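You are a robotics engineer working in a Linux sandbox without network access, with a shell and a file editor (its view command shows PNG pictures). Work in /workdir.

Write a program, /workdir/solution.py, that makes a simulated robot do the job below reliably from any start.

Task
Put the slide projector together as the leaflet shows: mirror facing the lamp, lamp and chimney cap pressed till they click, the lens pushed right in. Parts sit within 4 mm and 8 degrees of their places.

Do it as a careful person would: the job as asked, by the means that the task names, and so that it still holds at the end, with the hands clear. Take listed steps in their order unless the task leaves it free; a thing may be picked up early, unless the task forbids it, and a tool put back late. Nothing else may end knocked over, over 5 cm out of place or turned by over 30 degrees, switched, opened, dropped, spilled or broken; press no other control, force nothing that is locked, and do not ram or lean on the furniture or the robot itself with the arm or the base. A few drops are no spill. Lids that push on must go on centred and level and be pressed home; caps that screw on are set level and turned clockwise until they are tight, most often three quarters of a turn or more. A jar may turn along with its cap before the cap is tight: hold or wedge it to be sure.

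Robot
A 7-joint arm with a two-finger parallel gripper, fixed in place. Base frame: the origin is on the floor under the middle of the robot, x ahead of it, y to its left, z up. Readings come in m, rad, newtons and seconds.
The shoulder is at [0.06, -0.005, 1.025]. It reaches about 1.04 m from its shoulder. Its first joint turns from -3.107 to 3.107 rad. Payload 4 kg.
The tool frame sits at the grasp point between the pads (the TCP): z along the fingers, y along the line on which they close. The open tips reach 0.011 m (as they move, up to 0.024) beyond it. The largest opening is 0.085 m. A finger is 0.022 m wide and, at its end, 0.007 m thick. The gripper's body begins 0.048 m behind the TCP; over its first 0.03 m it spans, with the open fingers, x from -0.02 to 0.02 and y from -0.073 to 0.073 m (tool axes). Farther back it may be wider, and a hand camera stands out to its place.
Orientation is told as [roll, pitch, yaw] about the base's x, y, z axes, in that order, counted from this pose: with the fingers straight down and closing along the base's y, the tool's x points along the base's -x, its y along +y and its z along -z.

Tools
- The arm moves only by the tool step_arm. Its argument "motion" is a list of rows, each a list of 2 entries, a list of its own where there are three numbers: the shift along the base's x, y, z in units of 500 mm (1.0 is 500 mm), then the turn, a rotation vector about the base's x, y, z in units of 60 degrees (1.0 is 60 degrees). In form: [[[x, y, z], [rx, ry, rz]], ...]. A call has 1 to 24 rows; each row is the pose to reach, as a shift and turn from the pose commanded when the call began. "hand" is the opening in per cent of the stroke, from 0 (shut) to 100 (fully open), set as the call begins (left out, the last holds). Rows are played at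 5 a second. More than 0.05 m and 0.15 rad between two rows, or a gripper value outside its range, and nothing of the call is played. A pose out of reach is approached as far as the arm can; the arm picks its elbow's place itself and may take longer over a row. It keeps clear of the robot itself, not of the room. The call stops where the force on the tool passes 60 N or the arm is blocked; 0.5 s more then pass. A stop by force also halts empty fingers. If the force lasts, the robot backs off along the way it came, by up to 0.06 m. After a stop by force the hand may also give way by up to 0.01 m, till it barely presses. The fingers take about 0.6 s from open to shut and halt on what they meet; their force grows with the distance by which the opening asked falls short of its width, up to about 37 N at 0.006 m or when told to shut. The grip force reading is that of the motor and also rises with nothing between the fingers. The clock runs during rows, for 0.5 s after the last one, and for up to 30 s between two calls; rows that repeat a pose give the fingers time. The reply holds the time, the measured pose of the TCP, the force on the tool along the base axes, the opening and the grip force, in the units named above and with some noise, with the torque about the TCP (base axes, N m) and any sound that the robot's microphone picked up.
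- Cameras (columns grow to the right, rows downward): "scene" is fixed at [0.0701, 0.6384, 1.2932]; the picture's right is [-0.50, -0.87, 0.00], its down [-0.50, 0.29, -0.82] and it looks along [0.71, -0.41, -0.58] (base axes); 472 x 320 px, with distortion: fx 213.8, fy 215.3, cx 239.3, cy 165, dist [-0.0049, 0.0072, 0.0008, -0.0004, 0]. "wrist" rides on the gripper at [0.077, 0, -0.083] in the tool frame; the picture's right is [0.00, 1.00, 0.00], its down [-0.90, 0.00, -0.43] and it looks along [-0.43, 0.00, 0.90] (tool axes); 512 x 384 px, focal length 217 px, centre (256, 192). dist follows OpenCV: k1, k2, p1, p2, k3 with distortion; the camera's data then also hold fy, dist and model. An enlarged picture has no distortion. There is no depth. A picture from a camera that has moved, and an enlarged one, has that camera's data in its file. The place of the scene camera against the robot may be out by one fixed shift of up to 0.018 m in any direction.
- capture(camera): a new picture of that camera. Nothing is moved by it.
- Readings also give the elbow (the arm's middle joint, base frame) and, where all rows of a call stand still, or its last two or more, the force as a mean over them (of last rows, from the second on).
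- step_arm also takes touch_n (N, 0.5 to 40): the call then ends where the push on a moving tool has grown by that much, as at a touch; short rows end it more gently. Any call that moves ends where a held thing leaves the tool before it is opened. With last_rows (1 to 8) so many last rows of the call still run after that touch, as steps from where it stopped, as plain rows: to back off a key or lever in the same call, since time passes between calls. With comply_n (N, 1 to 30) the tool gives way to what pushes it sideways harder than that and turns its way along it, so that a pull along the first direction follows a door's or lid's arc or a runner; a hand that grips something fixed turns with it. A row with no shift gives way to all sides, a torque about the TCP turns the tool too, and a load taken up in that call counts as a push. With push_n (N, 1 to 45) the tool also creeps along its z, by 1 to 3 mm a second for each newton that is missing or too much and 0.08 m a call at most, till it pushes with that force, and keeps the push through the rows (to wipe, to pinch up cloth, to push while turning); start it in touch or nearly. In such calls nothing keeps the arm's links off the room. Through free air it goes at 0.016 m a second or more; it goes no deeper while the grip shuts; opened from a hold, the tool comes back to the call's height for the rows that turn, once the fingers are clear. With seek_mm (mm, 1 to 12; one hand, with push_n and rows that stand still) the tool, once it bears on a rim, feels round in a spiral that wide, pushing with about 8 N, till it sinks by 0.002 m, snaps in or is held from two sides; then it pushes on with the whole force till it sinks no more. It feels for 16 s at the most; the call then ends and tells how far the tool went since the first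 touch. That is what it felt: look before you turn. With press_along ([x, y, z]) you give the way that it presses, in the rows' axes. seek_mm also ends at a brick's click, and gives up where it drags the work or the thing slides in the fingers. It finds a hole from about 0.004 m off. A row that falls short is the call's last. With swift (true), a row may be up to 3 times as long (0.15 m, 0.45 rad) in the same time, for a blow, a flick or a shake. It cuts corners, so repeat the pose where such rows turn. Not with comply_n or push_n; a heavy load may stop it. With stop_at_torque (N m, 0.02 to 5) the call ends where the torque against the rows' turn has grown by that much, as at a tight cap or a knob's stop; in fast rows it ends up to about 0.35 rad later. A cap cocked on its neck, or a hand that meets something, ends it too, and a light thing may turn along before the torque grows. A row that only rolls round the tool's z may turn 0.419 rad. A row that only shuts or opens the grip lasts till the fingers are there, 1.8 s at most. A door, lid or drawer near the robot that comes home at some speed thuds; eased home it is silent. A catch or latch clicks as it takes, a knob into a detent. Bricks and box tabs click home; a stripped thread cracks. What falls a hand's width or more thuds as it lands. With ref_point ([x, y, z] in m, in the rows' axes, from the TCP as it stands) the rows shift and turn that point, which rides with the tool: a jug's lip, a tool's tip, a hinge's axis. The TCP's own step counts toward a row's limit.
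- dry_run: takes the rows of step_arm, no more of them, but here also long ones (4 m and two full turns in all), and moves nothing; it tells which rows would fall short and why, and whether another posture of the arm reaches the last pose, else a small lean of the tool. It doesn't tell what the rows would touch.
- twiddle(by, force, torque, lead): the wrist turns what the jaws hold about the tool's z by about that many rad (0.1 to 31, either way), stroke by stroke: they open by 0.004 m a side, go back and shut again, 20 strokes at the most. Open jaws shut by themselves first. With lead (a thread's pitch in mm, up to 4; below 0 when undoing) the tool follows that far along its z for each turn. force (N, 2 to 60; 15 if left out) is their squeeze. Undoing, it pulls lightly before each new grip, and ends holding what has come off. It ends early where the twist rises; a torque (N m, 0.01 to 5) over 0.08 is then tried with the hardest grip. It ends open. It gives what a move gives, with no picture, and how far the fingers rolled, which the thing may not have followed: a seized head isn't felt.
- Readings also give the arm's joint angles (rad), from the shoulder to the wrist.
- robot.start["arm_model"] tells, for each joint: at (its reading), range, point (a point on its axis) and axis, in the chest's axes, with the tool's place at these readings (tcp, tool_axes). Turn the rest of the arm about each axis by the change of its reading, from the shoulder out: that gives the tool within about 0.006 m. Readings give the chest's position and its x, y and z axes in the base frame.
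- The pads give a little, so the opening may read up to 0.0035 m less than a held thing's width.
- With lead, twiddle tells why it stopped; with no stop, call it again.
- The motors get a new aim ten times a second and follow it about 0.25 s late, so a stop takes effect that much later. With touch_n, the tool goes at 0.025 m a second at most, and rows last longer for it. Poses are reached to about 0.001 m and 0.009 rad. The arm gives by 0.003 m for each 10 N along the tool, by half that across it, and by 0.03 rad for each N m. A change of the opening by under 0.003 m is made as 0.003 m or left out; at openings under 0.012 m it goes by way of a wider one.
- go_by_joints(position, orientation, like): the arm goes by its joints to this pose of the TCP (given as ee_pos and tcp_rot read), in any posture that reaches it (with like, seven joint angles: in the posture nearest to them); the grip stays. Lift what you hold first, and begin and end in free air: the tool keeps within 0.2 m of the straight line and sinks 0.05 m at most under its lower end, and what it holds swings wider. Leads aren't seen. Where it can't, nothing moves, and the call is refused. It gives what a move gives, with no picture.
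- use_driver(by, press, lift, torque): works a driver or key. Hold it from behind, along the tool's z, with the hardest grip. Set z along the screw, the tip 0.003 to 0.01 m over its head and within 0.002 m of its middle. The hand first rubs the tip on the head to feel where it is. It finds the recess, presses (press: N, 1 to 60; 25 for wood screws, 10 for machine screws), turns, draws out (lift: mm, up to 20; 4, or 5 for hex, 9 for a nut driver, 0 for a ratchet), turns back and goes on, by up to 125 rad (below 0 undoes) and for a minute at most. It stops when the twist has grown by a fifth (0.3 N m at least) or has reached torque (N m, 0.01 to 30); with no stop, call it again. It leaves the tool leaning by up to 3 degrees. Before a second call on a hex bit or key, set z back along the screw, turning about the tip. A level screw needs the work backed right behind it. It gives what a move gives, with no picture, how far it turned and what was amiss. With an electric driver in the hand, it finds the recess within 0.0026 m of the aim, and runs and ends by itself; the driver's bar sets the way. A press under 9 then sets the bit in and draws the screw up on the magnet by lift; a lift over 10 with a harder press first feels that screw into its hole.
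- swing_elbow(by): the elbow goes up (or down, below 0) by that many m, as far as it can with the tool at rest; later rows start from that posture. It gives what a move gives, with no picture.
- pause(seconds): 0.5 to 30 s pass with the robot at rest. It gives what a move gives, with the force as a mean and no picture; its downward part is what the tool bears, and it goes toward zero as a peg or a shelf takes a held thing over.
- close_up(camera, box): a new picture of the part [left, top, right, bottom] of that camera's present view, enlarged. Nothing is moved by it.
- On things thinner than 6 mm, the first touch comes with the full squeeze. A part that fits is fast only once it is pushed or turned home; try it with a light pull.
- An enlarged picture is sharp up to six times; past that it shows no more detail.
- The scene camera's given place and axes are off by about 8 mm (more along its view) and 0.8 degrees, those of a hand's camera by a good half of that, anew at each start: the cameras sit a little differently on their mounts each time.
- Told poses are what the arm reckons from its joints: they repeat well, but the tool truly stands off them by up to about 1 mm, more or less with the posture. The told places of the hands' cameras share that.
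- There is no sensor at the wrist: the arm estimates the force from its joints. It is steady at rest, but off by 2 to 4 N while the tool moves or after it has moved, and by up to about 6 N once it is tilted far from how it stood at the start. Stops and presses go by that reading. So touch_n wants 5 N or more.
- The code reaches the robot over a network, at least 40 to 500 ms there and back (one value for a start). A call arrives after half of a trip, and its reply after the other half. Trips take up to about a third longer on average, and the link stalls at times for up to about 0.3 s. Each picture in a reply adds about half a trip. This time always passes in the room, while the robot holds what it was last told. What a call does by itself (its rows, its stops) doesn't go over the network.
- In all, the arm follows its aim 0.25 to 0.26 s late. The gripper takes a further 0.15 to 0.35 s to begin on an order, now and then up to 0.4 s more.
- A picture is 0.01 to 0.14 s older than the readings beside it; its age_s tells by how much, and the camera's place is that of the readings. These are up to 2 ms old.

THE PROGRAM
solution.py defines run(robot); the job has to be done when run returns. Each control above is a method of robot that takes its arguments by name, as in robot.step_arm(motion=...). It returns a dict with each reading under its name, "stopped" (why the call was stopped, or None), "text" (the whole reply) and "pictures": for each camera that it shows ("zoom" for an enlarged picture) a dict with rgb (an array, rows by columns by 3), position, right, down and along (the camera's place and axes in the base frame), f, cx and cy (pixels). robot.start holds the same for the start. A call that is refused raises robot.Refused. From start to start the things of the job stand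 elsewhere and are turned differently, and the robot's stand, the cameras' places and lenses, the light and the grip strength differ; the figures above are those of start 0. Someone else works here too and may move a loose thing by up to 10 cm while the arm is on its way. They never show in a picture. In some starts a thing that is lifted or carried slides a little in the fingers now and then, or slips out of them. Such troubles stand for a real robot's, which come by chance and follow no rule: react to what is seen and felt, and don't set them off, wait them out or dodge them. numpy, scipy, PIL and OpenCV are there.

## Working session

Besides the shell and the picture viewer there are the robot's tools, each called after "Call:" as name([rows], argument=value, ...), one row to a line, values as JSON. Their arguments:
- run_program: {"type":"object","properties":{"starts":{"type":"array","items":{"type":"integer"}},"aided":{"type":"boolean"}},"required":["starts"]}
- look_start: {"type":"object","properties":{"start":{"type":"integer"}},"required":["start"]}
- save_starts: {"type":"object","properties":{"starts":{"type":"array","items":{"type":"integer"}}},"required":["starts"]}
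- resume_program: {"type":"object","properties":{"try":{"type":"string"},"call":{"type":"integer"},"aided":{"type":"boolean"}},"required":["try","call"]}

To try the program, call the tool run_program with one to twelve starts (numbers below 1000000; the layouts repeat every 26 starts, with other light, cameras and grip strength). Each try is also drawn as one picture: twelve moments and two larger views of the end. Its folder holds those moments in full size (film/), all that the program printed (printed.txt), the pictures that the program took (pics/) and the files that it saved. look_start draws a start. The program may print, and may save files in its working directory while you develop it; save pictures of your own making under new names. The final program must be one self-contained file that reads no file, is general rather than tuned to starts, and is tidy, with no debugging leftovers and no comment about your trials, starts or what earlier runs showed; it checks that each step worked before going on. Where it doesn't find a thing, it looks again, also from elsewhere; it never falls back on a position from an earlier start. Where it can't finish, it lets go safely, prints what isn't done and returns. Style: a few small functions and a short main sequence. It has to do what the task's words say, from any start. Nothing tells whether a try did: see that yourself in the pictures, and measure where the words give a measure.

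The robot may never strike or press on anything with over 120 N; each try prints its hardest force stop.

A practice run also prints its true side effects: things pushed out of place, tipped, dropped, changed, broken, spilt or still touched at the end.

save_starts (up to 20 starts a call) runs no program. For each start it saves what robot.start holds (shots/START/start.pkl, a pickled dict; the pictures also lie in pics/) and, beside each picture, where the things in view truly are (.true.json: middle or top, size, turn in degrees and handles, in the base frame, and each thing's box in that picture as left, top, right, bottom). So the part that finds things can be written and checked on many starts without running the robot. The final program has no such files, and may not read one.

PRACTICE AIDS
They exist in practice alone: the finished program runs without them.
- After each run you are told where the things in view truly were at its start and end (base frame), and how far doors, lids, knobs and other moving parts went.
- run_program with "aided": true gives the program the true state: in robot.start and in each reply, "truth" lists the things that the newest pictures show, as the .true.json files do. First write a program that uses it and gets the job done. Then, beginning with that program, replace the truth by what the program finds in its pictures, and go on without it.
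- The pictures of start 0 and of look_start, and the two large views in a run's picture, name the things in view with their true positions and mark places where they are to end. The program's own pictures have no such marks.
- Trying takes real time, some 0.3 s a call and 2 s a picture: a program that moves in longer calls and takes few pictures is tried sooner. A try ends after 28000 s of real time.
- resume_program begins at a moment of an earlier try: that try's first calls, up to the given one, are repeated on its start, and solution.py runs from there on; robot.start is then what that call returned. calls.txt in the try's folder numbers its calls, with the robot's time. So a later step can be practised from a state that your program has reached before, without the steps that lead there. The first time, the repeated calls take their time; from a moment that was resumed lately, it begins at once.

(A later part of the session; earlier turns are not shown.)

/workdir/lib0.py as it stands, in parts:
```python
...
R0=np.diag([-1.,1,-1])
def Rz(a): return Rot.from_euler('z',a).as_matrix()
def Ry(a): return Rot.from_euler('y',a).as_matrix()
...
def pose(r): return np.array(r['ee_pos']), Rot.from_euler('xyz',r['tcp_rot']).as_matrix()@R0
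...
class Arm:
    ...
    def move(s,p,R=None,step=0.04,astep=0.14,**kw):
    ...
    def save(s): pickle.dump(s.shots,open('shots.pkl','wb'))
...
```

View /workdir/start0/pics/000_scene.png

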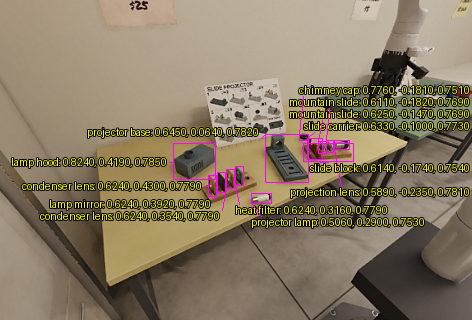

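View /workdir/m2.png

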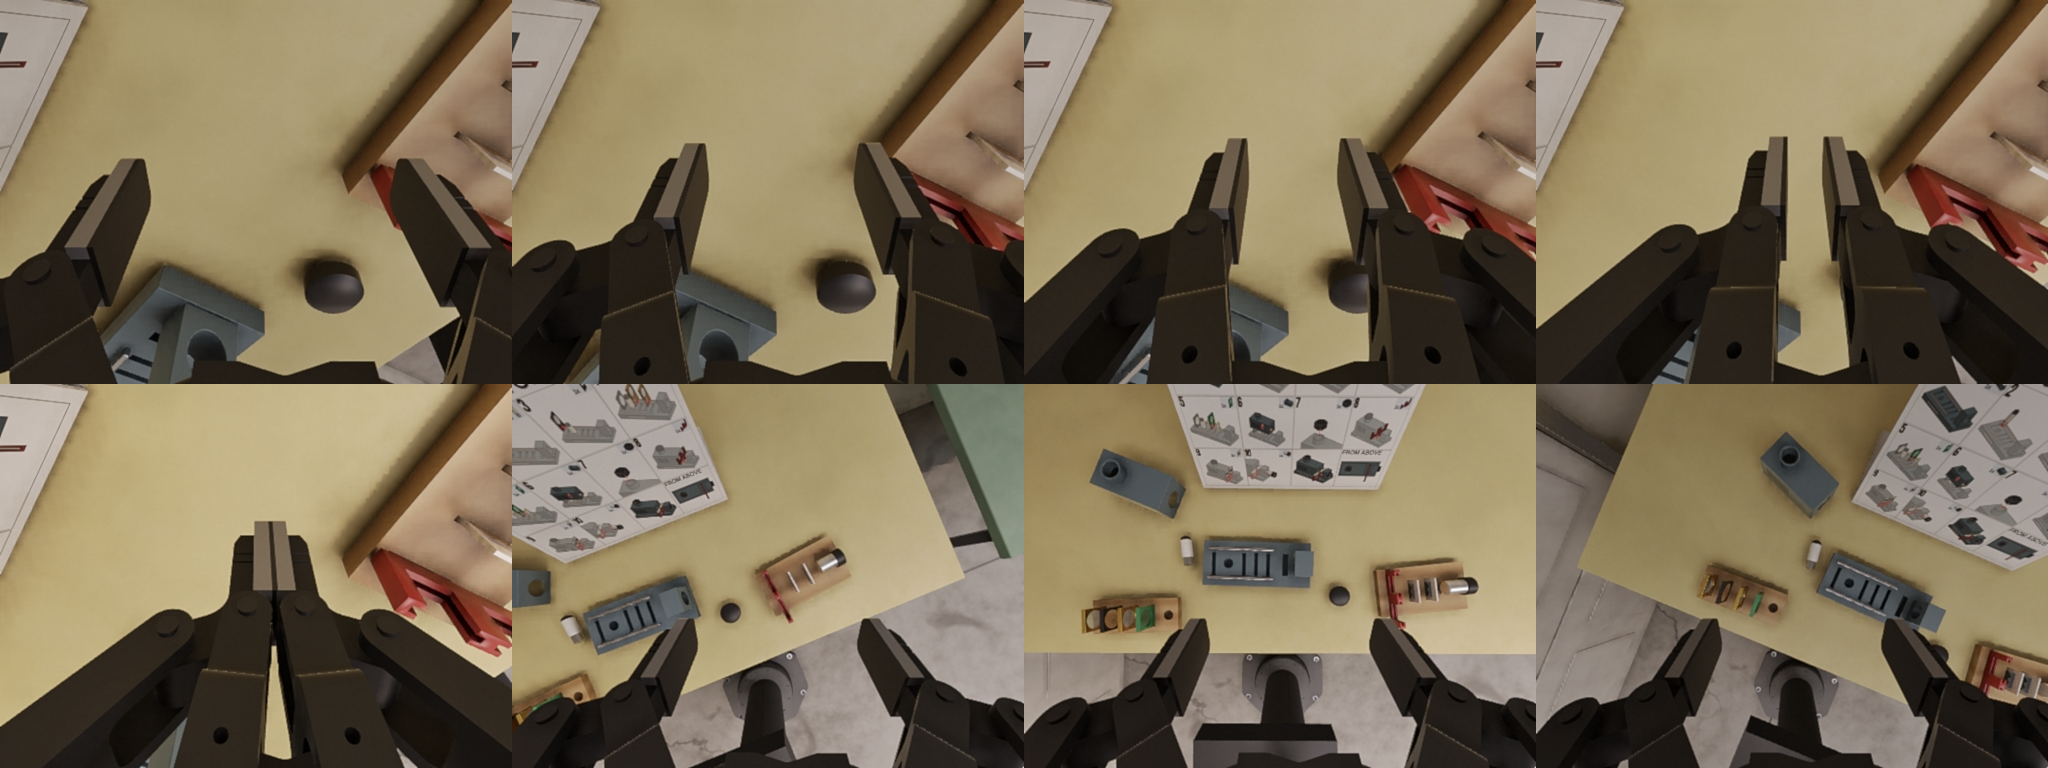

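```bash
cd /workdir && cat e1.py; cat tab2.py; python tab2.py | head -40; cat runs/010_start13/calls.txt | head; ls runs/010_start13 runs/010_start13/film
```

```text
def run(robot):
    a=Arm(robot)
    sc=robot.start['pictures']['scene']
    def z(box,cam='wrist',tag=''):
        r=robot.close_up(camera=cam,box=[int(b) for b in box])
        a.shots.append(dict(tag=tag,pic=r['pictures']['zoom'],last={k:v for k,v in a.last.items() if k!='pictures'}))
    a.move([0.5,-0.02,1.0],Rz(np.pi)@R0)
    a.move([0.66,-0.25,0.85],Rz(np.pi/2+0.6)@R0)
    for h in (100,65,40,15,0):
        a.last=robot.step_arm(motion=[[[0,0,0],[0,0,0]]]*6,hand=h); show(a.last,h)
        z([86,129,426,384],tag='fingers')
    a.move([0.55,-0.25,1.0])
    P=sc['position']+0.30*sc['along']; P[2]=1.12
    yaw=np.arctan2(sc['along'][1],sc['along'][0]); print(P,yaw)
    for dy,h in ((np.pi,15),(np.pi,100),(np.pi/2,60)):
        show(a.move(P,Rz(yaw+dy)@R0,hand=h)); a.last=robot.pause(seconds=1)
        u,v=proj(sc,P+[0,0,0.07]); v=max(0,v-85)
        z([u-125,v,u+125,v+170],'scene','side')
        u,v=proj(sc,P+[0,0,0.01])
        z([u-59,v-40,u+59,v+40],'scene','side')
    a.move([0.5,-0.2,1.1],Rz(np.pi)@R0)
    for y in (-0.25,0,0.25):
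        R=Rz(np.arctan2(y,0.6))@Ry(-0.45)@Rz(np.pi)@R0
        show(a.move(np.array([0.55,y,1.27])-R@CP,R,hand=100)); a.full('survey')
    a.save()
import json,pickle,sys
for s in range(40):
    d=pickle.load(open(f'shots/{s}/start.pkl','rb'))
    T={}
    for c in ['scene','wrist']:
        for t in json.load(open(f'shots/{s}/pics/000_{c}.true.json'))['things']:
            T[t['name']]=t
    o=f'{s:2d} '
    for k in ['projector base','projector lamp','lamp hood','chimney cap','lamp mirror','projection lens','projector leaflet']:
        t=T.get(k)
        o+= ('%s %.3f %6.3f %.3f %4d %2d | '%(k.split()[1][:4],*t['centre'],t['yaw'],t['tilt'])) if t else ' '*34
    print(o)
 0 base 0.645  0.064 0.782  -18  0 | lamp 0.506  0.290 0.753  167 90 | hood 0.824  0.419 0.785  -66  0 | cap 0.776 -0.181 0.751   47  0 | mirr 0.624  0.392 0.779  -90  0 | lens 0.589 -0.235 0.781 -112  0 |                                   
 1 base 0.676  0.098 0.782   21  0 | lamp 0.640  0.228 0.752   83 90 | hood 0.837  0.453 0.785 -104  0 | cap 0.814 -0.126 0.751   76  0 | mirr 0.496  0.372 0.779  -88  0 | lens 0.674 -0.187 0.781  -68  0 |                                   
 2 base 0.680  0.089 0.782   26  0 | lamp 0.759  0.279 0.753  167 90 | hood 0.749  0.468 0.785   93  0 | cap 0.895 -0.138 0.751   85  0 | mirr 0.540  0.372 0.779  -90  0 | lens 0.692 -0.259 0.781  -54  0 |                                   
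 3 base 0.623 -0.015 0.782  171  0 | lamp 0.584  0.161 0.753  -46 90 | hood 0.764  0.200 0.785  -97  0 | cap 0.702 -0.259 0.751  -30  0 | mirr 0.526  0.350 0.779 -111  0 | lens 0.549 -0.309 0.781 -105  0 | leaf 0.939 -0.036 0.873  -89  0 | 
 4 base 0.529  0.025 0.782  150  0 | lamp 0.488  0.226 0.752  112 90 | hood 0.646  0.315 0.785   86  0 | cap 0.726 -0.047 0.751  163  0 | mirr 0.513  0.425 0.779 -124  0 | lens 0.477 -0.333 0.781 -119  0 |                                   
 5 base 0.591 -0.012 0.782   10  0 | lamp 0.551  0.270 0.753   65 90 | hood 0.651  0.403 0.785   -1  0 | cap 0.706 -0.163 0.751  -97  0 | mirr 0.431  0.354 0.779  -87  0 | lens 0.490 -0.344 0.781  -90  0 |                                   
 6 base 0.613  0.039 0.782  123  0 | lamp 0.617  0.276 0.753  153 90 | hood 0.850  0.333 0.785 -126  0 | cap 0.619 -0.253 0.751  138  0 | mirr 0.452  0.335 0.779 -100  0 | lens 0.492 -0.347 0.781  -85  0 |                                   
 7 base 0.577  0.026 0.782  -89  0 | lamp 0.715  0.316 0.753 -155 90 | hood 0.743  0.182 0.785  -20  0 | cap 0.716 -0.105 0.751   88  0 | mirr 0.521  0.454 0.779  -99  0 | lens 0.572 -0.317 0.781  -80  0 |                                   
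 8 base 0.713  0.076 0.782  -98  0 | lamp 0.578 -0.017 0.753  134 90 | hood 0.803  0.343 0.785   52  0 | cap 0.741 -0.147 0.751 -141  0 | mirr 0.571  0.328 0.779  -91  0 | lens 0.629 -0.443 0.781  -74  0 |                                   
 9 base 0.685  0.089 0.782 -166  0 | lamp 0.510  0.410 0.752  175 90 | hood 0.828  0.483 0.785 -149  0 | cap 0.793 -0.038 0.751  103  0 | mirr 0.639  0.383 0.779 -113  0 | lens 0.633 -0.254 0.781  -78  0 |                                   
10 base 0.529  0.168 0.782 -107  0 | lamp 0.497  0.372 0.753  -14 90 | hood 0.804  0.481 0.785   -4  0 | cap 0.687  0.132 0.751  100  0 | mirr 0.564  0.510 0.779  -89  0 | lens 0.711 -0.172 0.781  -54  0 |                                   
11 base 0.674 -0.033 0.782  152  0 | lamp 0.744  0.169 0.753   76 90 | hood 0.837  0.359 0.785   69  0 | cap 0.795 -0.231 0.751  -75  0 | mirr 0.625  0.255 0.779  -93  0 | lens 0.630 -0.337 0.781  -71  0 |                                   
12 base 0.570 -0.029 0.782  -56  0 | lamp 0.587  0.318 0.753   13 90 | hood 0.722  0.288 0.785  125  0 | cap 0.684 -0.234 0.751  123  0 | mirr 0.482  0.277 0.779  -86  0 | lens 0.484 -0.385 0.781 -107  0 |                                   
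13 base 0.585  0.061 0.782  -92  0 | lamp 0.617  0.228 0.753  -83 90 | hood 0.763  0.326 0.785 -112  0 | cap 0.510 -0.132 0.751   87  0 | mirr 0.462  0.380 0.779  -88  0 | lens 0.533 -0.388 0.781  -84  0 |                                   
14 base 0.566  0.150 0.782  -33  0 | lamp 0.422  0.351 0.753 -134 90 | hood 0.785  0.461 0.785  -77  0 | cap 0.506 -0.017 0.751   97  0 | mirr 0.536  0.445 0.779  -98  0 | lens 0.541 -0.325 0.781 -104  0 |                                   
15 base 0.484 -0.002 0.782  -87  0 | lamp 0.508  0.169 0.753   76 90 | hood 0.711  0.152 0.785   -6  0 | cap 0.730 -0.252 0.751  -24  0 | mirr 0.500  0.342 0.779 -113  0 | lens 0.532 -0.424 0.781  -77  0 |                                   
16 base 0.608  0.042 0.782   31  0 | lamp 0.637  0.268 0.753  162 90 | hood 0.773  0.326 0.785  162  0 | cap 0.782 -0.138 0.751   33  0 | mirr 0.504  0.348 0.779  -75  0 | lens 0.660 -0.412 0.781 -112  0 |                                   
17 base 0.668  0.073 0.782  -13  0 | lamp 0.474  0.257 0.753  -25 90 | hood 0.829  0.434 0.785   62  0 | cap 0.689 -0.089 0.751 -100  0 | mirr 0.563  0.426 0.779  -89  0 | lens 0.496 -0.238 0.781  -94  0 |                                   
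18 base 0.624  0.086 0.782  128  0 | lamp 0.564  0.275 0.753  -48 90 | hood 0.953  0.366 0.785  -22  0 | cap 0.799  0.053 0.751  170  0 | mirr 0.661  0.393 0.779  -84  0 | lens 0.573 -0.253 0.781  -93  0 |                                   
19 base 0.674  0.064 0.782  -61  0 | lamp 0.703  0.283 0.752 -157 90 | hood 0.883  0.309 0.785  172  0 | cap 0.826 -0.119 0.751   95  0 | mirr 0.534  0.360 0.779  -92  0 | lens 0.654 -0.297 0.781  -69  0 |                                   
20 base 0.509 -0.006 0.782   73  0 | lamp 0.477  0.198 0.753 -157 90 | hood 0.688  0.267 0.785 -117  0 | cap 0.656 -0.054 0.751  -15  0 | mirr 0.462  0.407 0.779  -65  0 | lens 0.591 -0.408 0.781 -101  0 |                                   
21 base 0.616  0.111 0.782  127  0 | lamp 0.636  0.396 0.753  -61 90 | hood 0.811  0.243 0.785   87  0 | cap 0.779 -0.130 0.751   91  0 | mirr 0.539  0.406 0.779  -99  0 | lens 0.551 -0.261 0.781  -74  0 |                                   
22 base 0.705  0.034 0.782   12  0 | lamp 0.712  0.146 0.753 -103 90 | hood 0.843  0.287 0.785 -134  0 | cap 0.793 -0.163 0.751  170  0 | mirr 0.652  0.371 0.779  -69  0 | lens 0.679 -0.327 0.781  -81  0 |                                   
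23 base 0.793  0.040 0.782  161  0 | lamp 0.569  0.238 0.752  -91 90 | hood 0.736  0.449 0.785  140  0 | cap 0.749 -0.171 0.751   13  0 | mirr 0.665  0.285 0.779  -90  0 | lens 0.655 -0.388 0.781 -125  0 |                                   
24 base 0.591  0.023 0.782   27  0 | lamp 0.631  0.243 0.753  102 90 | hood 0.770  0.280 0.785  173  0 | cap 0.814 -0.197 0.751    6  0 | mirr 0.479  0.342 0.779  -89  0 | lens 0.573 -0.321 0.781 -115  0 |                                   
25 base 0.653 -0.045 0.782  -80  0 | lamp 0.528  0.184 0.753  139 90 | hood 0.775  0.291 0.785   92  0 | cap 0.793 -0.237 0.751   -6  0 | mirr 0.631  0.279 0.779  -75  0 | lens 0.591 -0.398 0.781 -121  0 |                                   
26 base 0.645  0.064 0.782  -18  0 | lamp 0.506  0.290 0.753  167 90 | hood 0.824  0.419 0.785  -66  0 | cap 0.776 -0.181 0.751   47  0 | mirr 0.624  0.392 0.779  -90  0 | lens 0.589 -0.235 0.781 -112  0 |                                   
27 base 0.676  0.098 0.782   21  0 | lamp 0.640  0.228 0.752   83 90 | hood 0.837  0.453 0.785 -104  0 | cap 0.814 -0.126 0.751   76  0 | mirr 0.496  0.372 0.779  -88  0 | lens 0.674 -0.187 0.781  -68  0 |                                   
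28 base 0.680  0.089 0.782   26  0 | lamp 0.759  0.279 0.753  167 90 | hood 0.749  0.468 0.785   93  0 | cap 0.895 -0.138 0.751   85  0 | mirr 0.540  0.372 0.779  -90  0 | lens 0.692 -0.259 0.781  -54  0 |                                   
29 base 0.623 -0.015 0.782  171  0 | lamp 0.584  0.162 0.753  -46 90 | hood 0.764  0.200 0.785  -97  0 | cap 0.702 -0.259 0.751  -30  0 | mirr 0.526  0.350 0.779 -111  0 | lens 0.549 -0.309 0.781 -105  0 |                                   
30 base 0.529  0.025 0.782  150  0 | lamp 0.488  0.226 0.752  112 90 | hood 0.646  0.315 0.785   86  0 | cap 0.726 -0.048 0.751  163  0 | mirr 0.513  0.425 0.779 -124  0 | lens 0.477 -0.333 0.781 -119  0 |                                   
31 base 0.591 -0.012 0.782   10  0 | lamp 0.551  0.270 0.753   65 90 | hood 0.651  0.403 0.785   -1  0 | cap 0.706 -0.163 0.751  -97  0 | mirr 0.431  0.354 0.779  -87  0 | lens 0.490 -0.344 0.781  -90  0 |                                   
32 base 0.613  0.039 0.782  123  0 | lamp 0.617  0.276 0.753  153 90 | hood 0.850  0.333 0.785 -126  0 | cap 0.619 -0.253 0.751  138  0 | mirr 0.452  0.335 0.779 -100  0 | lens 0.492 -0.347 0.781  -85  0 |                                   
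33 base 0.577  0.026 0.782  -89  0 | lamp 0.715  0.316 0.753 -155 90 | hood 0.743  0.182 0.785  -20  0 | cap 0.716 -0.105 0.751   88  0 | mirr 0.521  0.454 0.779  -99  0 | lens 0.572 -0.317 0.781  -80  0 |                                   
34 base 0.713  0.076 0.782  -98  0 | lamp 0.578 -0.017 0.753  134 90 | hood 0.803  0.343 0.785   52  0 | cap 0.741 -0.147 0.751 -141  0 | mirr 0.571  0.328 0.779  -91  0 | lens 0.629 -0.443 0.781  -74  0 |                                   
35 base 0.685  0.089 0.782 -166  0 | lamp 0.510  0.410 0.752  175 90 | hood 0.828  0.483 0.785 -149  0 | cap 0.793 -0.038 0.751  103  0 | mirr 0.639  0.383 0.779 -113  0 | lens 0.633 -0.254 0.781  -78  0 |                                   
36 base 0.529  0.168 0.782 -107  0 | lamp 0.497  0.372 0.753  -14 90 | hood 0.804  0.480 0.785   -4  0 | cap 0.687  0.132 0.751  100  0 | mirr 0.564  0.510 0.779  -89  0 | lens 0.711 -0.173 0.781  -54  0 |                                   
37 base 0.674 -0.033 0.782  152  0 | lamp 0.744  0.169 0.753   76 90 | hood 0.837  0.358 0.785   69  0 | cap 0.795 -0.232 0.751  -75  0 | mirr 0.625  0.255 0.779  -93  0 | lens 0.630 -0.337 0.781  -71  0 |                                   
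38 base 0.570 -0.029 0.782  -56  0 | lamp 0.587  0.318 0.753   13 90 | hood 0.722  0.288 0.785  125  0 | cap 0.684 -0.234 0.751  123  0 | mirr 0.482  0.277 0.779  -86  0 | lens 0.484 -0.385 0.781 -107  0 |                                   
39 base 0.585  0.061 0.782  -92  0 | lamp 0.617  0.228 0.753  -83 90 | hood 0.763  0.326 0.785 -112  0 | cap 0.510 -0.132 0.751   87  0 | mirr 0.462  0.380 0.779  -88  0 | lens 0.533 -0.388 0.781  -84  0 |                                   
1 4.8 s step_arm
2 6.1 s step_arm
3 8.5 s step_arm
4 10.5 s step_arm
5 10.7 s close_up
6 13.2 s step_arm
7 13.4 s close_up
8 15.9 s step_arm
9 16.3 s close_up
10 18.7 s step_arm
runs/010_start13:
calls.txt
film
film.png
pics
printed.txt
shots.pkl
solution.py

runs/010_start13/film:
00_0s.png
01_6s.png
02_13s.png
03_13s.png
04_19s.png
05_27s.png
06_32s.png
07_38s.png
08_43s.png
09_43s.png
10_48s.png
11_49s.png
```

```bash
cd /workdir && time python meas6.py; python - <<'E'
import pickle
d=pickle.load(open('shots/13/start.pkl','rb'))
print(d.keys()); print(d['arm_model']); print(d['text'])
E
```

```text
mount [-4.52  0.15  4.31] [ 0.24 -0.2  -0.03] f -0.0010975388728941497 view rms [0.15 0.16 0.14 0.19 0.21 0.24]
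base [584.67  60.57 740.02] [  0.     0.01 -91.8 ] med 0.18 {'L': 250.23, 'W': 103.79, 'H': 22.39, 's0': 85.47, 's1': 124.66, 'sw': 51.13, 'sh': 82.59, 'r0': -112.17, 'r1': 38.95, 'rw': 5.69, 'ry': 33.65, 'rh': 28.68, 'xm': -100.22, 'x1': -30.08, 'x2': -1.99, 'x3': 26.09, 'slw': 8.88, 'sll': 50.87, 'cw': 13.09, 'xc': 66.19, 'cl': 51.25, 'xl': -66.2, 'rl': 11.27, 'bz': 52.73, 'br': 16.63, 'br2': 17.0}
ob [463.38 345.24 740.  ] [  0.    -0.   -88.25] med 0.12 {'L': 199.14, 'W': 79.66, 'H': 19.64, 'x': 77.82, 'r': 11.39}
c1 [461.27 417.43 744.  ] [  0.01   0.04 -88.32] med 0.17 {'T': 7.81, 'W': 49.15, 'H': 70.03, 'z': 45.99, 'r': 20.18}
m [462.41 379.37 744.  ] [  0.03  -0.02 -88.23] med 0.16 {'T': 7.67, 'W': 49.3, 'H': 70.19, 'z': 45.7, 'r': 20.04}
c2 [463.61 341.41 744.  ] [  0.01  -0.   -88.29] med 0.19 {'T': 7.79, 'W': 49.03, 'H': 70.33, 'z': 45.9, 'r': 20.2}
f [464.68 303.39 744.  ] [ -0.14  -0.02 -88.39] med 0.16 {'T': 7.47, 'W': 49.41, 'H': 70.41, 'z': 45.64, 'r': 20.16}
sb [ 526.2  -322.45  740.  ] [ -0.     0.   -84.02] med 0.1 {'L': 199.87, 'W': 110.13, 'H': 19.41}
car [ 507.46 -248.9   744.  ] [  0.02   0.18 -84.06] med 0.16 {'T': 11.89, 'L': 125.11, 'z0': 16.02, 'z1': 28.54, 'H': 57.33, 'pw': 12.51, 'cw': 24.05, 'ty': 0.0, 'g': 3.7, 'g0': 5.45, 'g1': 56.64}
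s1 [ 523.06 -292.96  744.  ] [ -0.06   0.95 -83.99] med 0.12 {'T': 3.06, 'W': 49.57, 'H': 49.43}
s2 [ 527.1  -330.73  744.  ] [  0.03   0.96 -84.02] med 0.12 {'T': 3.09, 'W': 49.6, 'H': 49.45}
lens [ 530.08 -359.2   780.17] [144.89  89.9   60.81] med 0.13 {'r0': 14.15, 'r': 16.03, 'ch': 1.98, 'z1': 38.17, 'R': 19.65, 'L': 57.28}
lamp [582.47 223.01 752.13] [104.62  89.84 111.98] med 0.09 {'r0': 9.52, 'r': 11.0, 'z1': 19.99, 'R': 12.55, 'z2': 23.05, 'z3': 60.13, 'z4': 65.8, 'rt': 4.87, 'L': 71.03}
cap [ 510.02 -132.47  740.  ] [0.   0.   0.56] med 0.06 {'r': 15.0, 'z1': 7.42, 'R': 23.87, 'z2': 18.44, 'rt': 16.0, 'L': 23.0}
hood [762.61 324.65 739.99] [   0.     -0.01 -112.22] med 0.12 {'L': 158.23, 'W': 79.73, 'H': 69.19, 'R': 19.08, 'r': 14.63, 'x': -36.8, 'top': 88.9, 'bz': 29.76, 'br': 19.77}
dict_keys(['stopped', 'text', 'time_s', 'ee_pos', 'tcp_rot', 'contact_force', 'torque', 'grip_width', 'grasp_force', 'joint angles', 'elbow', 'chest position', 'chest axes', 'pictures', 'arm_model'])
{'at': [0.32638, 0.2632, -0.40352, 1.45543, 0.1021, 1.44426, 2.41013], 'range': [[-3.05433, 3.05433], [-2.19911, 2.19911], [-3.05433, 3.05433], [0.03491, 2.53073], [-3.05433, 3.05433], [-2.04204, 2.04204], [-3.05433, 3.05433]], 'point': [[0.06, 0.0, -0.1284], [0.0617, -0.0051, 0.0], [0.1156, 0.0064, 0.2031], [0.1633, 0.0287, 0.4069], [0.3131, 0.1715, 0.3812], [0.3913, 0.2417, 0.3678], [0.391, 0.2419, 0.2003]], 'axis': [[0.0, 0.0, 1.0], [-0.3206, 0.9472, 0.0], [-0.2464, -0.0834, -0.9656], [-0.654, 0.7496, 0.1022], [-0.7389, -0.6619, 0.1265], [-0.6671, 0.745, 0.0011], [0.001, -0.0006, 1.0]], 'slides': [False, False, False, False, False, False, False], 'tcp': [0.3908, 0.242, 0.0583], 'tool_axes': [[-1.0, 0.0012, 0.001], [0.0012, 1.0, 0.0006], [-0.001, 0.0006, -1.0]]}
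time_s: 0.0
ee_pos: [0.3909, 0.2419, 1.083]
tcp_rot: [0.0, 0.002, -0.002]
contact_force: [0.0, 0.0, 0.0]
torque: [0.0, 0.0, 0.0]
grip_width: 0.0853
grasp_force: 0.1
joint angles: [0.326, 0.264, -0.403, 1.456, 0.101, 1.445, 2.41]
elbow: [0.1631, 0.0289, 1.432]
chest position: [0.0, 0.0001, 1.0247]
chest axes: [[1.0, -0.0002, 0.0], [0.0002, 1.0, 0.0], [0.0, 0.0, 1.0]]
real	0m21.528s
user	0m37.936s
sys	0m0.610s
```

```bash
cd /workdir && cat > lib1.py <<'E'
MM=1e-3
inv=np.linalg.inv
def T(p=(0,0,0),R=np.eye(3)):
    M=np.eye(4); M[:3,3]=np.array(p)*MM; M[:3,:3]=R; return M
def on(x,y,z,yaw): return T((x,y,z),Rz(np.radians(yaw)))
def full(r,t=''): print(t,'|',r['text'].replace('\n','; '))
def sh(r,t=''):
    extra=[l for l in r['text'].split('\n') if l.split(':')[0] not in ('time_s','ee_pos','tcp_rot','contact_force','torque','grip_width','grasp_force','joint angles','elbow','chest position','chest axes')]
    print(t,r['time_s'],np.round(np.array(r['ee_pos'])*1e3,1),r['tcp_rot'],'F',r['contact_force'],'M',r['torque'],'w',r['grip_width'],r['grasp_force'],r['stopped'],extra)
def go(a,M,**kw): return a.move(M[:3,3],M[:3,:3],**kw)
def up(M,d): return T((0,0,d))@M
def here(a):
    p,R=pose(a.last); return T(p/MM,R)
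def hand(a,w,n=5):
    a.last=a.r.step_arm(motion=[[[0,0,0],[0,0,0]]]*n,hand=float(np.clip(w/.853,0,100))); return a.last
def shift(a,d,n=1,**kw):
    a.last=a.r.step_arm(motion=[[list(np.array(d)*(i+1)/n/500),[0,0,0]] for i in range(n)],**kw); return a.last
def over(a,M,h=960,**kw):
    c=here(a); c[2,3]=max(h*MM,c[2,3]); go(a,c); N=M.copy(); N[2,3]=h*MM; return go(a,N,**kw)
def pic(a,box=(128,130,384,322)):
    r=a.r.close_up(camera='wrist',box=list(box))
    a.shots.append(dict(tag='',pic=r['pictures']['zoom'],last={k:v for k,v in a.last.items() if k!='pictures'},truth=r.get('truth')))
def truth(a,name):
    for t in a.shots[-1]['truth'] or []:
        if name in t['name']: print('   truth',t['name'],t['centre'],t['yaw'],t['tilt'])
B=on(584.67,60.57,740,-91.8)
E
cat > e2.py <<'E'
def run(robot):
    a=Arm(robot)
    # lamp: origin at metal end, z along axis
    L=T((582.47,223.01,752.4),Rot.from_euler('xyz',[104.62,89.84,111.98],degrees=True).as_matrix())
    ax=L[:3,2]; yaw=np.arctan2(ax[1],ax[0]); print('lamp axis',ax)
    L=T((582.47,223.01,752.4),Rz(yaw)@Ry(np.pi/2))
    Fr=T((582.47,223.01,752.4),Rz(yaw))  # x along the lamp axis
    tilt=np.radians(30)
    Rt=Ry(tilt)@Rz(np.pi)@R0  # camera on the tip side, leaning towards the tip
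    G=Fr@T((48,0,-1.0),Rt)@T((0,0,-17))
    print('tool z',G[:3,2])
    over(a,G,hand=55); go(a,up(G,60)); pic(a); sh(go(a,G,step=0.015,touch_n=10),'at lamp'); pic(a)
    sh(hand(a,0),'grip'); pic(a); H=inv(here(a))@L
    sh(go(a,up(G,120)),'lift'); pic(a); truth(a,'lamp')
    for az_ in (200,):
        tgt=T((0,0,0))@B@T((-66,0,24),Rz(0))
        Tg=T(tgt[:3,3]/MM,Rz(np.radians(-90)))@inv(H)
        print('place tool z',Tg[:3,2],Tg[:3,3])
    best=None
    for q in range(0,360,10):
        Tg=T(tgt[:3,3]/MM,Rz(np.radians(q)))@inv(H)
        s=Tg[:3,2]@np.array([1,0.2,0])
        if best is None or s>best[0]: best=s,Tg
    Tg=best[1]; print('place tool z',Tg[:3,2],Tg[:3,3])
    sh(over(a,Tg),'over'); sh(go(a,up(Tg,8)),'hover'); sh(go(a,up(Tg,8)),'hover'); pic(a); truth(a,'lamp')
    sh(shift(a,(0,0,-30),10,touch_n=8),'down'); pic(a); truth(a,'lamp')
    for i in range(4):
        sh(shift(a,(0,0,-4),4,touch_n=10),'more'); pic(a); truth(a,'lamp')
    sh(hand(a,50),'open'); pic(a); truth(a,'lamp')
    go(a,here(a)@T((0,0,-40))); pic(a); truth(a,'lamp')
    a.save()
E
cat > mk.sh <<'E'
cat lib0.py lib1.py $1 > solution.py
E
sh mk.sh e2.py
```

```text
(no output)
```

Call:
run_program(starts=[13], aided=true)

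```text
start 13: the program ran to its end; ended at 39 s after 29 calls; force stops 0; side effects: none; picture: runs/011_start13/film.png
truly, at the start (base frame, m): projector base middle [0.585, 0.061, 0.782], turned -92.0 degrees; lamp mirror middle [0.462, 0.38, 0.779], turned -88.0 degrees; condenser lens middle [0.461, 0.418, 0.779], turned -88.0 degrees; heat filter middle [0.465, 0.304, 0.779], turned -88.0 degrees; condenser lens middle [0.464, 0.342, 0.779], turned -88.0 degrees; lamp hood middle [0.763, 0.326, 0.785], turned -112.0 degrees; slide carrier middle [0.507, -0.249, 0.773], turned -84.0 degrees; mountain slide middle [0.523, -0.293, 0.769], turned -84.0 degrees; mountain slide middle [0.527, -0.331, 0.769], turned -84.0 degrees; projection lens middle [0.533, -0.388, 0.781], turned -84.0 degrees; projector lamp middle [0.617, 0.228, 0.753], turned -83.0 degrees; chimney cap middle [0.51, -0.132, 0.751], turned 87.0 degrees; optics block middle [0.463, 0.346, 0.75], turned -88.0 degrees
truly, at the end (base frame, m): projector base middle [0.585, 0.061, 0.782], turned -92.0 degrees; heat filter middle [0.465, 0.304, 0.779], turned -88.0 degrees; condenser lens middle [0.464, 0.342, 0.779], turned -88.0 degrees; lamp hood middle [0.763, 0.326, 0.785], turned -112.0 degrees; slide carrier middle [0.507, -0.249, 0.773], turned -84.0 degrees; mountain slide middle [0.523, -0.293, 0.769], turned -84.0 degrees; mountain slide middle [0.527, -0.331, 0.769], turned -84.0 degrees; projection lens middle [0.533, -0.388, 0.781], turned -84.0 degrees; projector lamp middle [0.617, 0.228, 0.753], turned -83.0 degrees; chimney cap middle [0.51, -0.132, 0.751], turned 87.0 degrees; optics block middle [0.463, 0.346, 0.75], turned -88.0 degrees;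 projector leaflet middle [0.864, -0.02, 0.873], turned -91.0 degrees
llow a turn about the tool's z of: [4.538, -2.793]"]
   truth lamp mirror [0.462, 0.38, 0.779] -88.0 0
   truth lamp hood [0.763, 0.326, 0.785] -112.0 0
   truth projector lamp [0.617, 0.228, 0.753] -83.0 90
down 26.6 [481.4 129.8 919.1] [0.398, 0.765, -2.414] F [-1.5, 2.5, 1.3] M [0.11, 0.12, -0.14] w 0.0 28.7 None ["joints allow a turn about the tool's z of: [4.712, -1.745]"]
   truth lamp mirror [0.462, 0.38, 0.779] -88.0 0
   truth lamp hood [0.763, 0.326, 0.785] -112.0 0
   truth projector lamp [0.617, 0.228, 0.753] -83.0 90
more 28.7 [481.6 130.3 915.6] [0.4, 0.764, -2.412] F [-1.0, 0.5, 0.4] M [0.22, -0.15, -0.02] w 0.0 28.8 None ["joints allow a turn about the tool's z of: [4.538, -1.571]"]
   truth lamp mirror [0.462, 0.38, 0.779] -88.0 0
   truth lamp hood [0.763, 0.326, 0.785] -112.0 0
   truth projector lamp [0.617, 0.228, 0.753] -83.0 90
more 30.7 [482.6 130.6 911.5] [0.396, 0.757, -2.416] F [-0.6, 1.3, 3.1] M [0.06, 0.19, -0.07] w 0.0 28.4 None ["joints allow a turn about the tool's z of: [0.0, 0.0]"]
   truth lamp mirror [0.462, 0.38, 0.779] -88.0 0
   truth lamp hood [0.763, 0.326, 0.785] -112.0 0
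   truth projector lamp [0.617, 0.228, 0.753] -83.0 90
more 32.5 [482.6 130.9 909.5] [0.396, 0.757, -2.414] F [-1.5, 1.0, 1.9] M [0.17, 0.05, -0.09] w 0.0 29.3 None ['out of reach, approached as far as the arm can: row 3 (row 3: joint 4 at its end (1 is at the shoulder); short by 0.003 m and 0.0 rad)', "joints allow a turn about the tool's z of: [4.712, -1.745]"]
   truth lamp mirror [0.462, 0.38, 0.779] -88.0 0
   truth lamp hood [0.763, 0.326, 0.785] -112.0 0
   truth projector lamp [0.617, 0.228, 0.753] -83.0 90
more 34.4 [483.1 131.3 906.3] [0.396, 0.756, -2.414] F [-1.2, 1.3, 2.3] M [0.0, 0.24, -0.12] w 0.0 28.5 None ["joints allow a turn about the tool's z of: [4.712, -1.571]"]
   truth lamp mirror [0.462, 0.38, 0.779] -88.0 0
   truth lamp hood [0.763, 0.326, 0.785] -112.0 0
   truth projector lamp [0.617, 0.228, 0.753] -83.0 90
open 37.1 [483.2 131.2 906.5] [0.396, 0.757, -2.414] F [-1.1, 1.5, 2.3] M [-0.01, 0.25, -0.13] w 0.0497 0.0 None ['mean force: [-1.19, 1.39, 2.34]', "joints allow a turn about the tool's z of: [4.712, -1.571]"]
   truth lamp mirror [0.462, 0.38, 0.779] -88.0 0
   truth lamp hood [0.763, 0.326, 0.785] -112.0 0
   truth projector lamp [0.617, 0.228, 0.753] -83.0 90
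   truth lamp mirror [0.462, 0.38, 0.779] -88.0 0
   truth lamp hood [0.763, 0.326, 0.785] -112.0 0
   truth projector lamp [0.617, 0.228, 0.753] -83.0 90
```

```bash
cd /workdir && grep -v "mirror\|hood" runs/011_start13/printed.txt | head -20
```

```text
lamp axis [ 9.91760469e-01  1.28104161e-01 -7.04852780e-04]
tool z [-0.49588036 -0.0640521  -0.8660254 ]
at lamp 11.3 [601.4 230.4 886.4] [-0.185, -0.401, -2.574] F [1.5, 1.6, 0.3] M [-0.19, 0.0, 0.26] w 0.0473 0.0 None ['out of reach, approached as far as the arm can: row 5 (row 5: joint 6 at its end (1 is at the shoulder); short by 0.008 m and 0.035 rad)', "joints allow a turn about the tool's z of: [3.142, -2.967]"]
grip 14.2 [601.5 230.4 886.7] [-0.185, -0.401, -2.574] F [1.4, 1.8, 0.3] M [-0.21, -0.01, 0.26] w 0.0 28.6 None ['mean force: [1.55, 1.73, 0.24]', "joints allow a turn about the tool's z of: [3.142, -2.967]"]
lift 15.5 [602.9 230.2 886.7] [-0.175, -0.401, -2.597] F [2.1, 0.9, 0.2] M [0.06, 0.2, 0.08] w 0.0 28.9 None ['out of reach, approached as far as the arm can: row 1 (row 1: joint 6 at its end (1 is at the shoulder); short by 0.009 m and 0.087 rad)', "joints allow a turn about the tool's z of: [3.142, -2.967]"]
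   truth projector lamp [0.617, 0.228, 0.753] -83.0 90
place tool z [ 0.00336994 -0.90496101 -0.42548115] [0.5916344  0.26083743 0.7838199 ]
place tool z [ 0.89062744  0.16046357 -0.42548115] [0.45363407 0.10803346 0.7838199 ]
over 20.8 [480.  130.7 951.3] [0.389, 0.765, -2.421] F [-0.6, 1.9, 0.8] M [0.04, -0.01, -0.27] w 0.0 28.8 None ['out of reach, approached as far as the arm can: row 10 (row 10: joint 4 at its end (1 is at the shoulder); short by 0.004 m and 0.035 rad)', "joints allow a turn about the tool's z of: [4.538, -4.189]"]
hover 22.1 [480.9 130.3 950. ] [0.391, 0.764, -2.422] F [0.3, 3.1, 1.5] M [-0.12, 0.07, -0.36] w 0.0 28.8 None ['out of reach, approached as far as the arm can: row 1 (row 1: joint 4 at its end (1 is at the shoulder); short by 0.032 m and 0.052 rad)', "joints allow a turn about the tool's z of: [4.538, -4.189]"]
hover 23.3 [481.  130.2 949. ] [0.391, 0.764, -2.422] F [0.9, 1.2, 1.8] M [0.0, 0.15, -0.12] w 0.0 29.4 None ['out of reach, approached as far as the arm can: row 1 (row 1: joint 4 at its end (1 is at the shoulder); short by 0.031 m and 0.052 rad)', "joints allow a turn about the tool's z of: [4.538, -2.793]"]
   truth projector lamp [0.617, 0.228, 0.753] -83.0 90
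down 26.6 [481.4 129.8 919.1] [0.398, 0.765, -2.414] F [-1.5, 2.5, 1.3] M [0.11, 0.12, -0.14] w 0.0 28.7 None ["joints allow a turn about the tool's z of: [4.712, -1.745]"]
   truth projector lamp [0.617, 0.228, 0.753] -83.0 90
more 28.7 [481.6 130.3 915.6] [0.4, 0.764, -2.412] F [-1.0, 0.5, 0.4] M [0.22, -0.15, -0.02] w 0.0 28.8 None ["joints allow a turn about the tool's z of: [4.538, -1.571]"]
   truth projector lamp [0.617, 0.228, 0.753] -83.0 90
more 30.7 [482.6 130.6 911.5] [0.396, 0.757, -2.416] F [-0.6, 1.3, 3.1] M [0.06, 0.19, -0.07] w 0.0 28.4 None ["joints allow a turn about the tool's z of: [0.0, 0.0]"]
   truth projector lamp [0.617, 0.228, 0.753] -83.0 90
more 32.5 [482.6 130.9 909.5] [0.396, 0.757, -2.414] F [-1.5, 1.0, 1.9] M [0.17, 0.05, -0.09] w 0.0 29.3 None ['out of reach, approached as far as the arm can: row 3 (row 3: joint 4 at its end (1 is at the shoulder); short by 0.003 m and 0.0 rad)', "joints allow a turn about the tool's z of: [4.712, -1.745]"]
   truth projector lamp [0.617, 0.228, 0.753] -83.0 90
```

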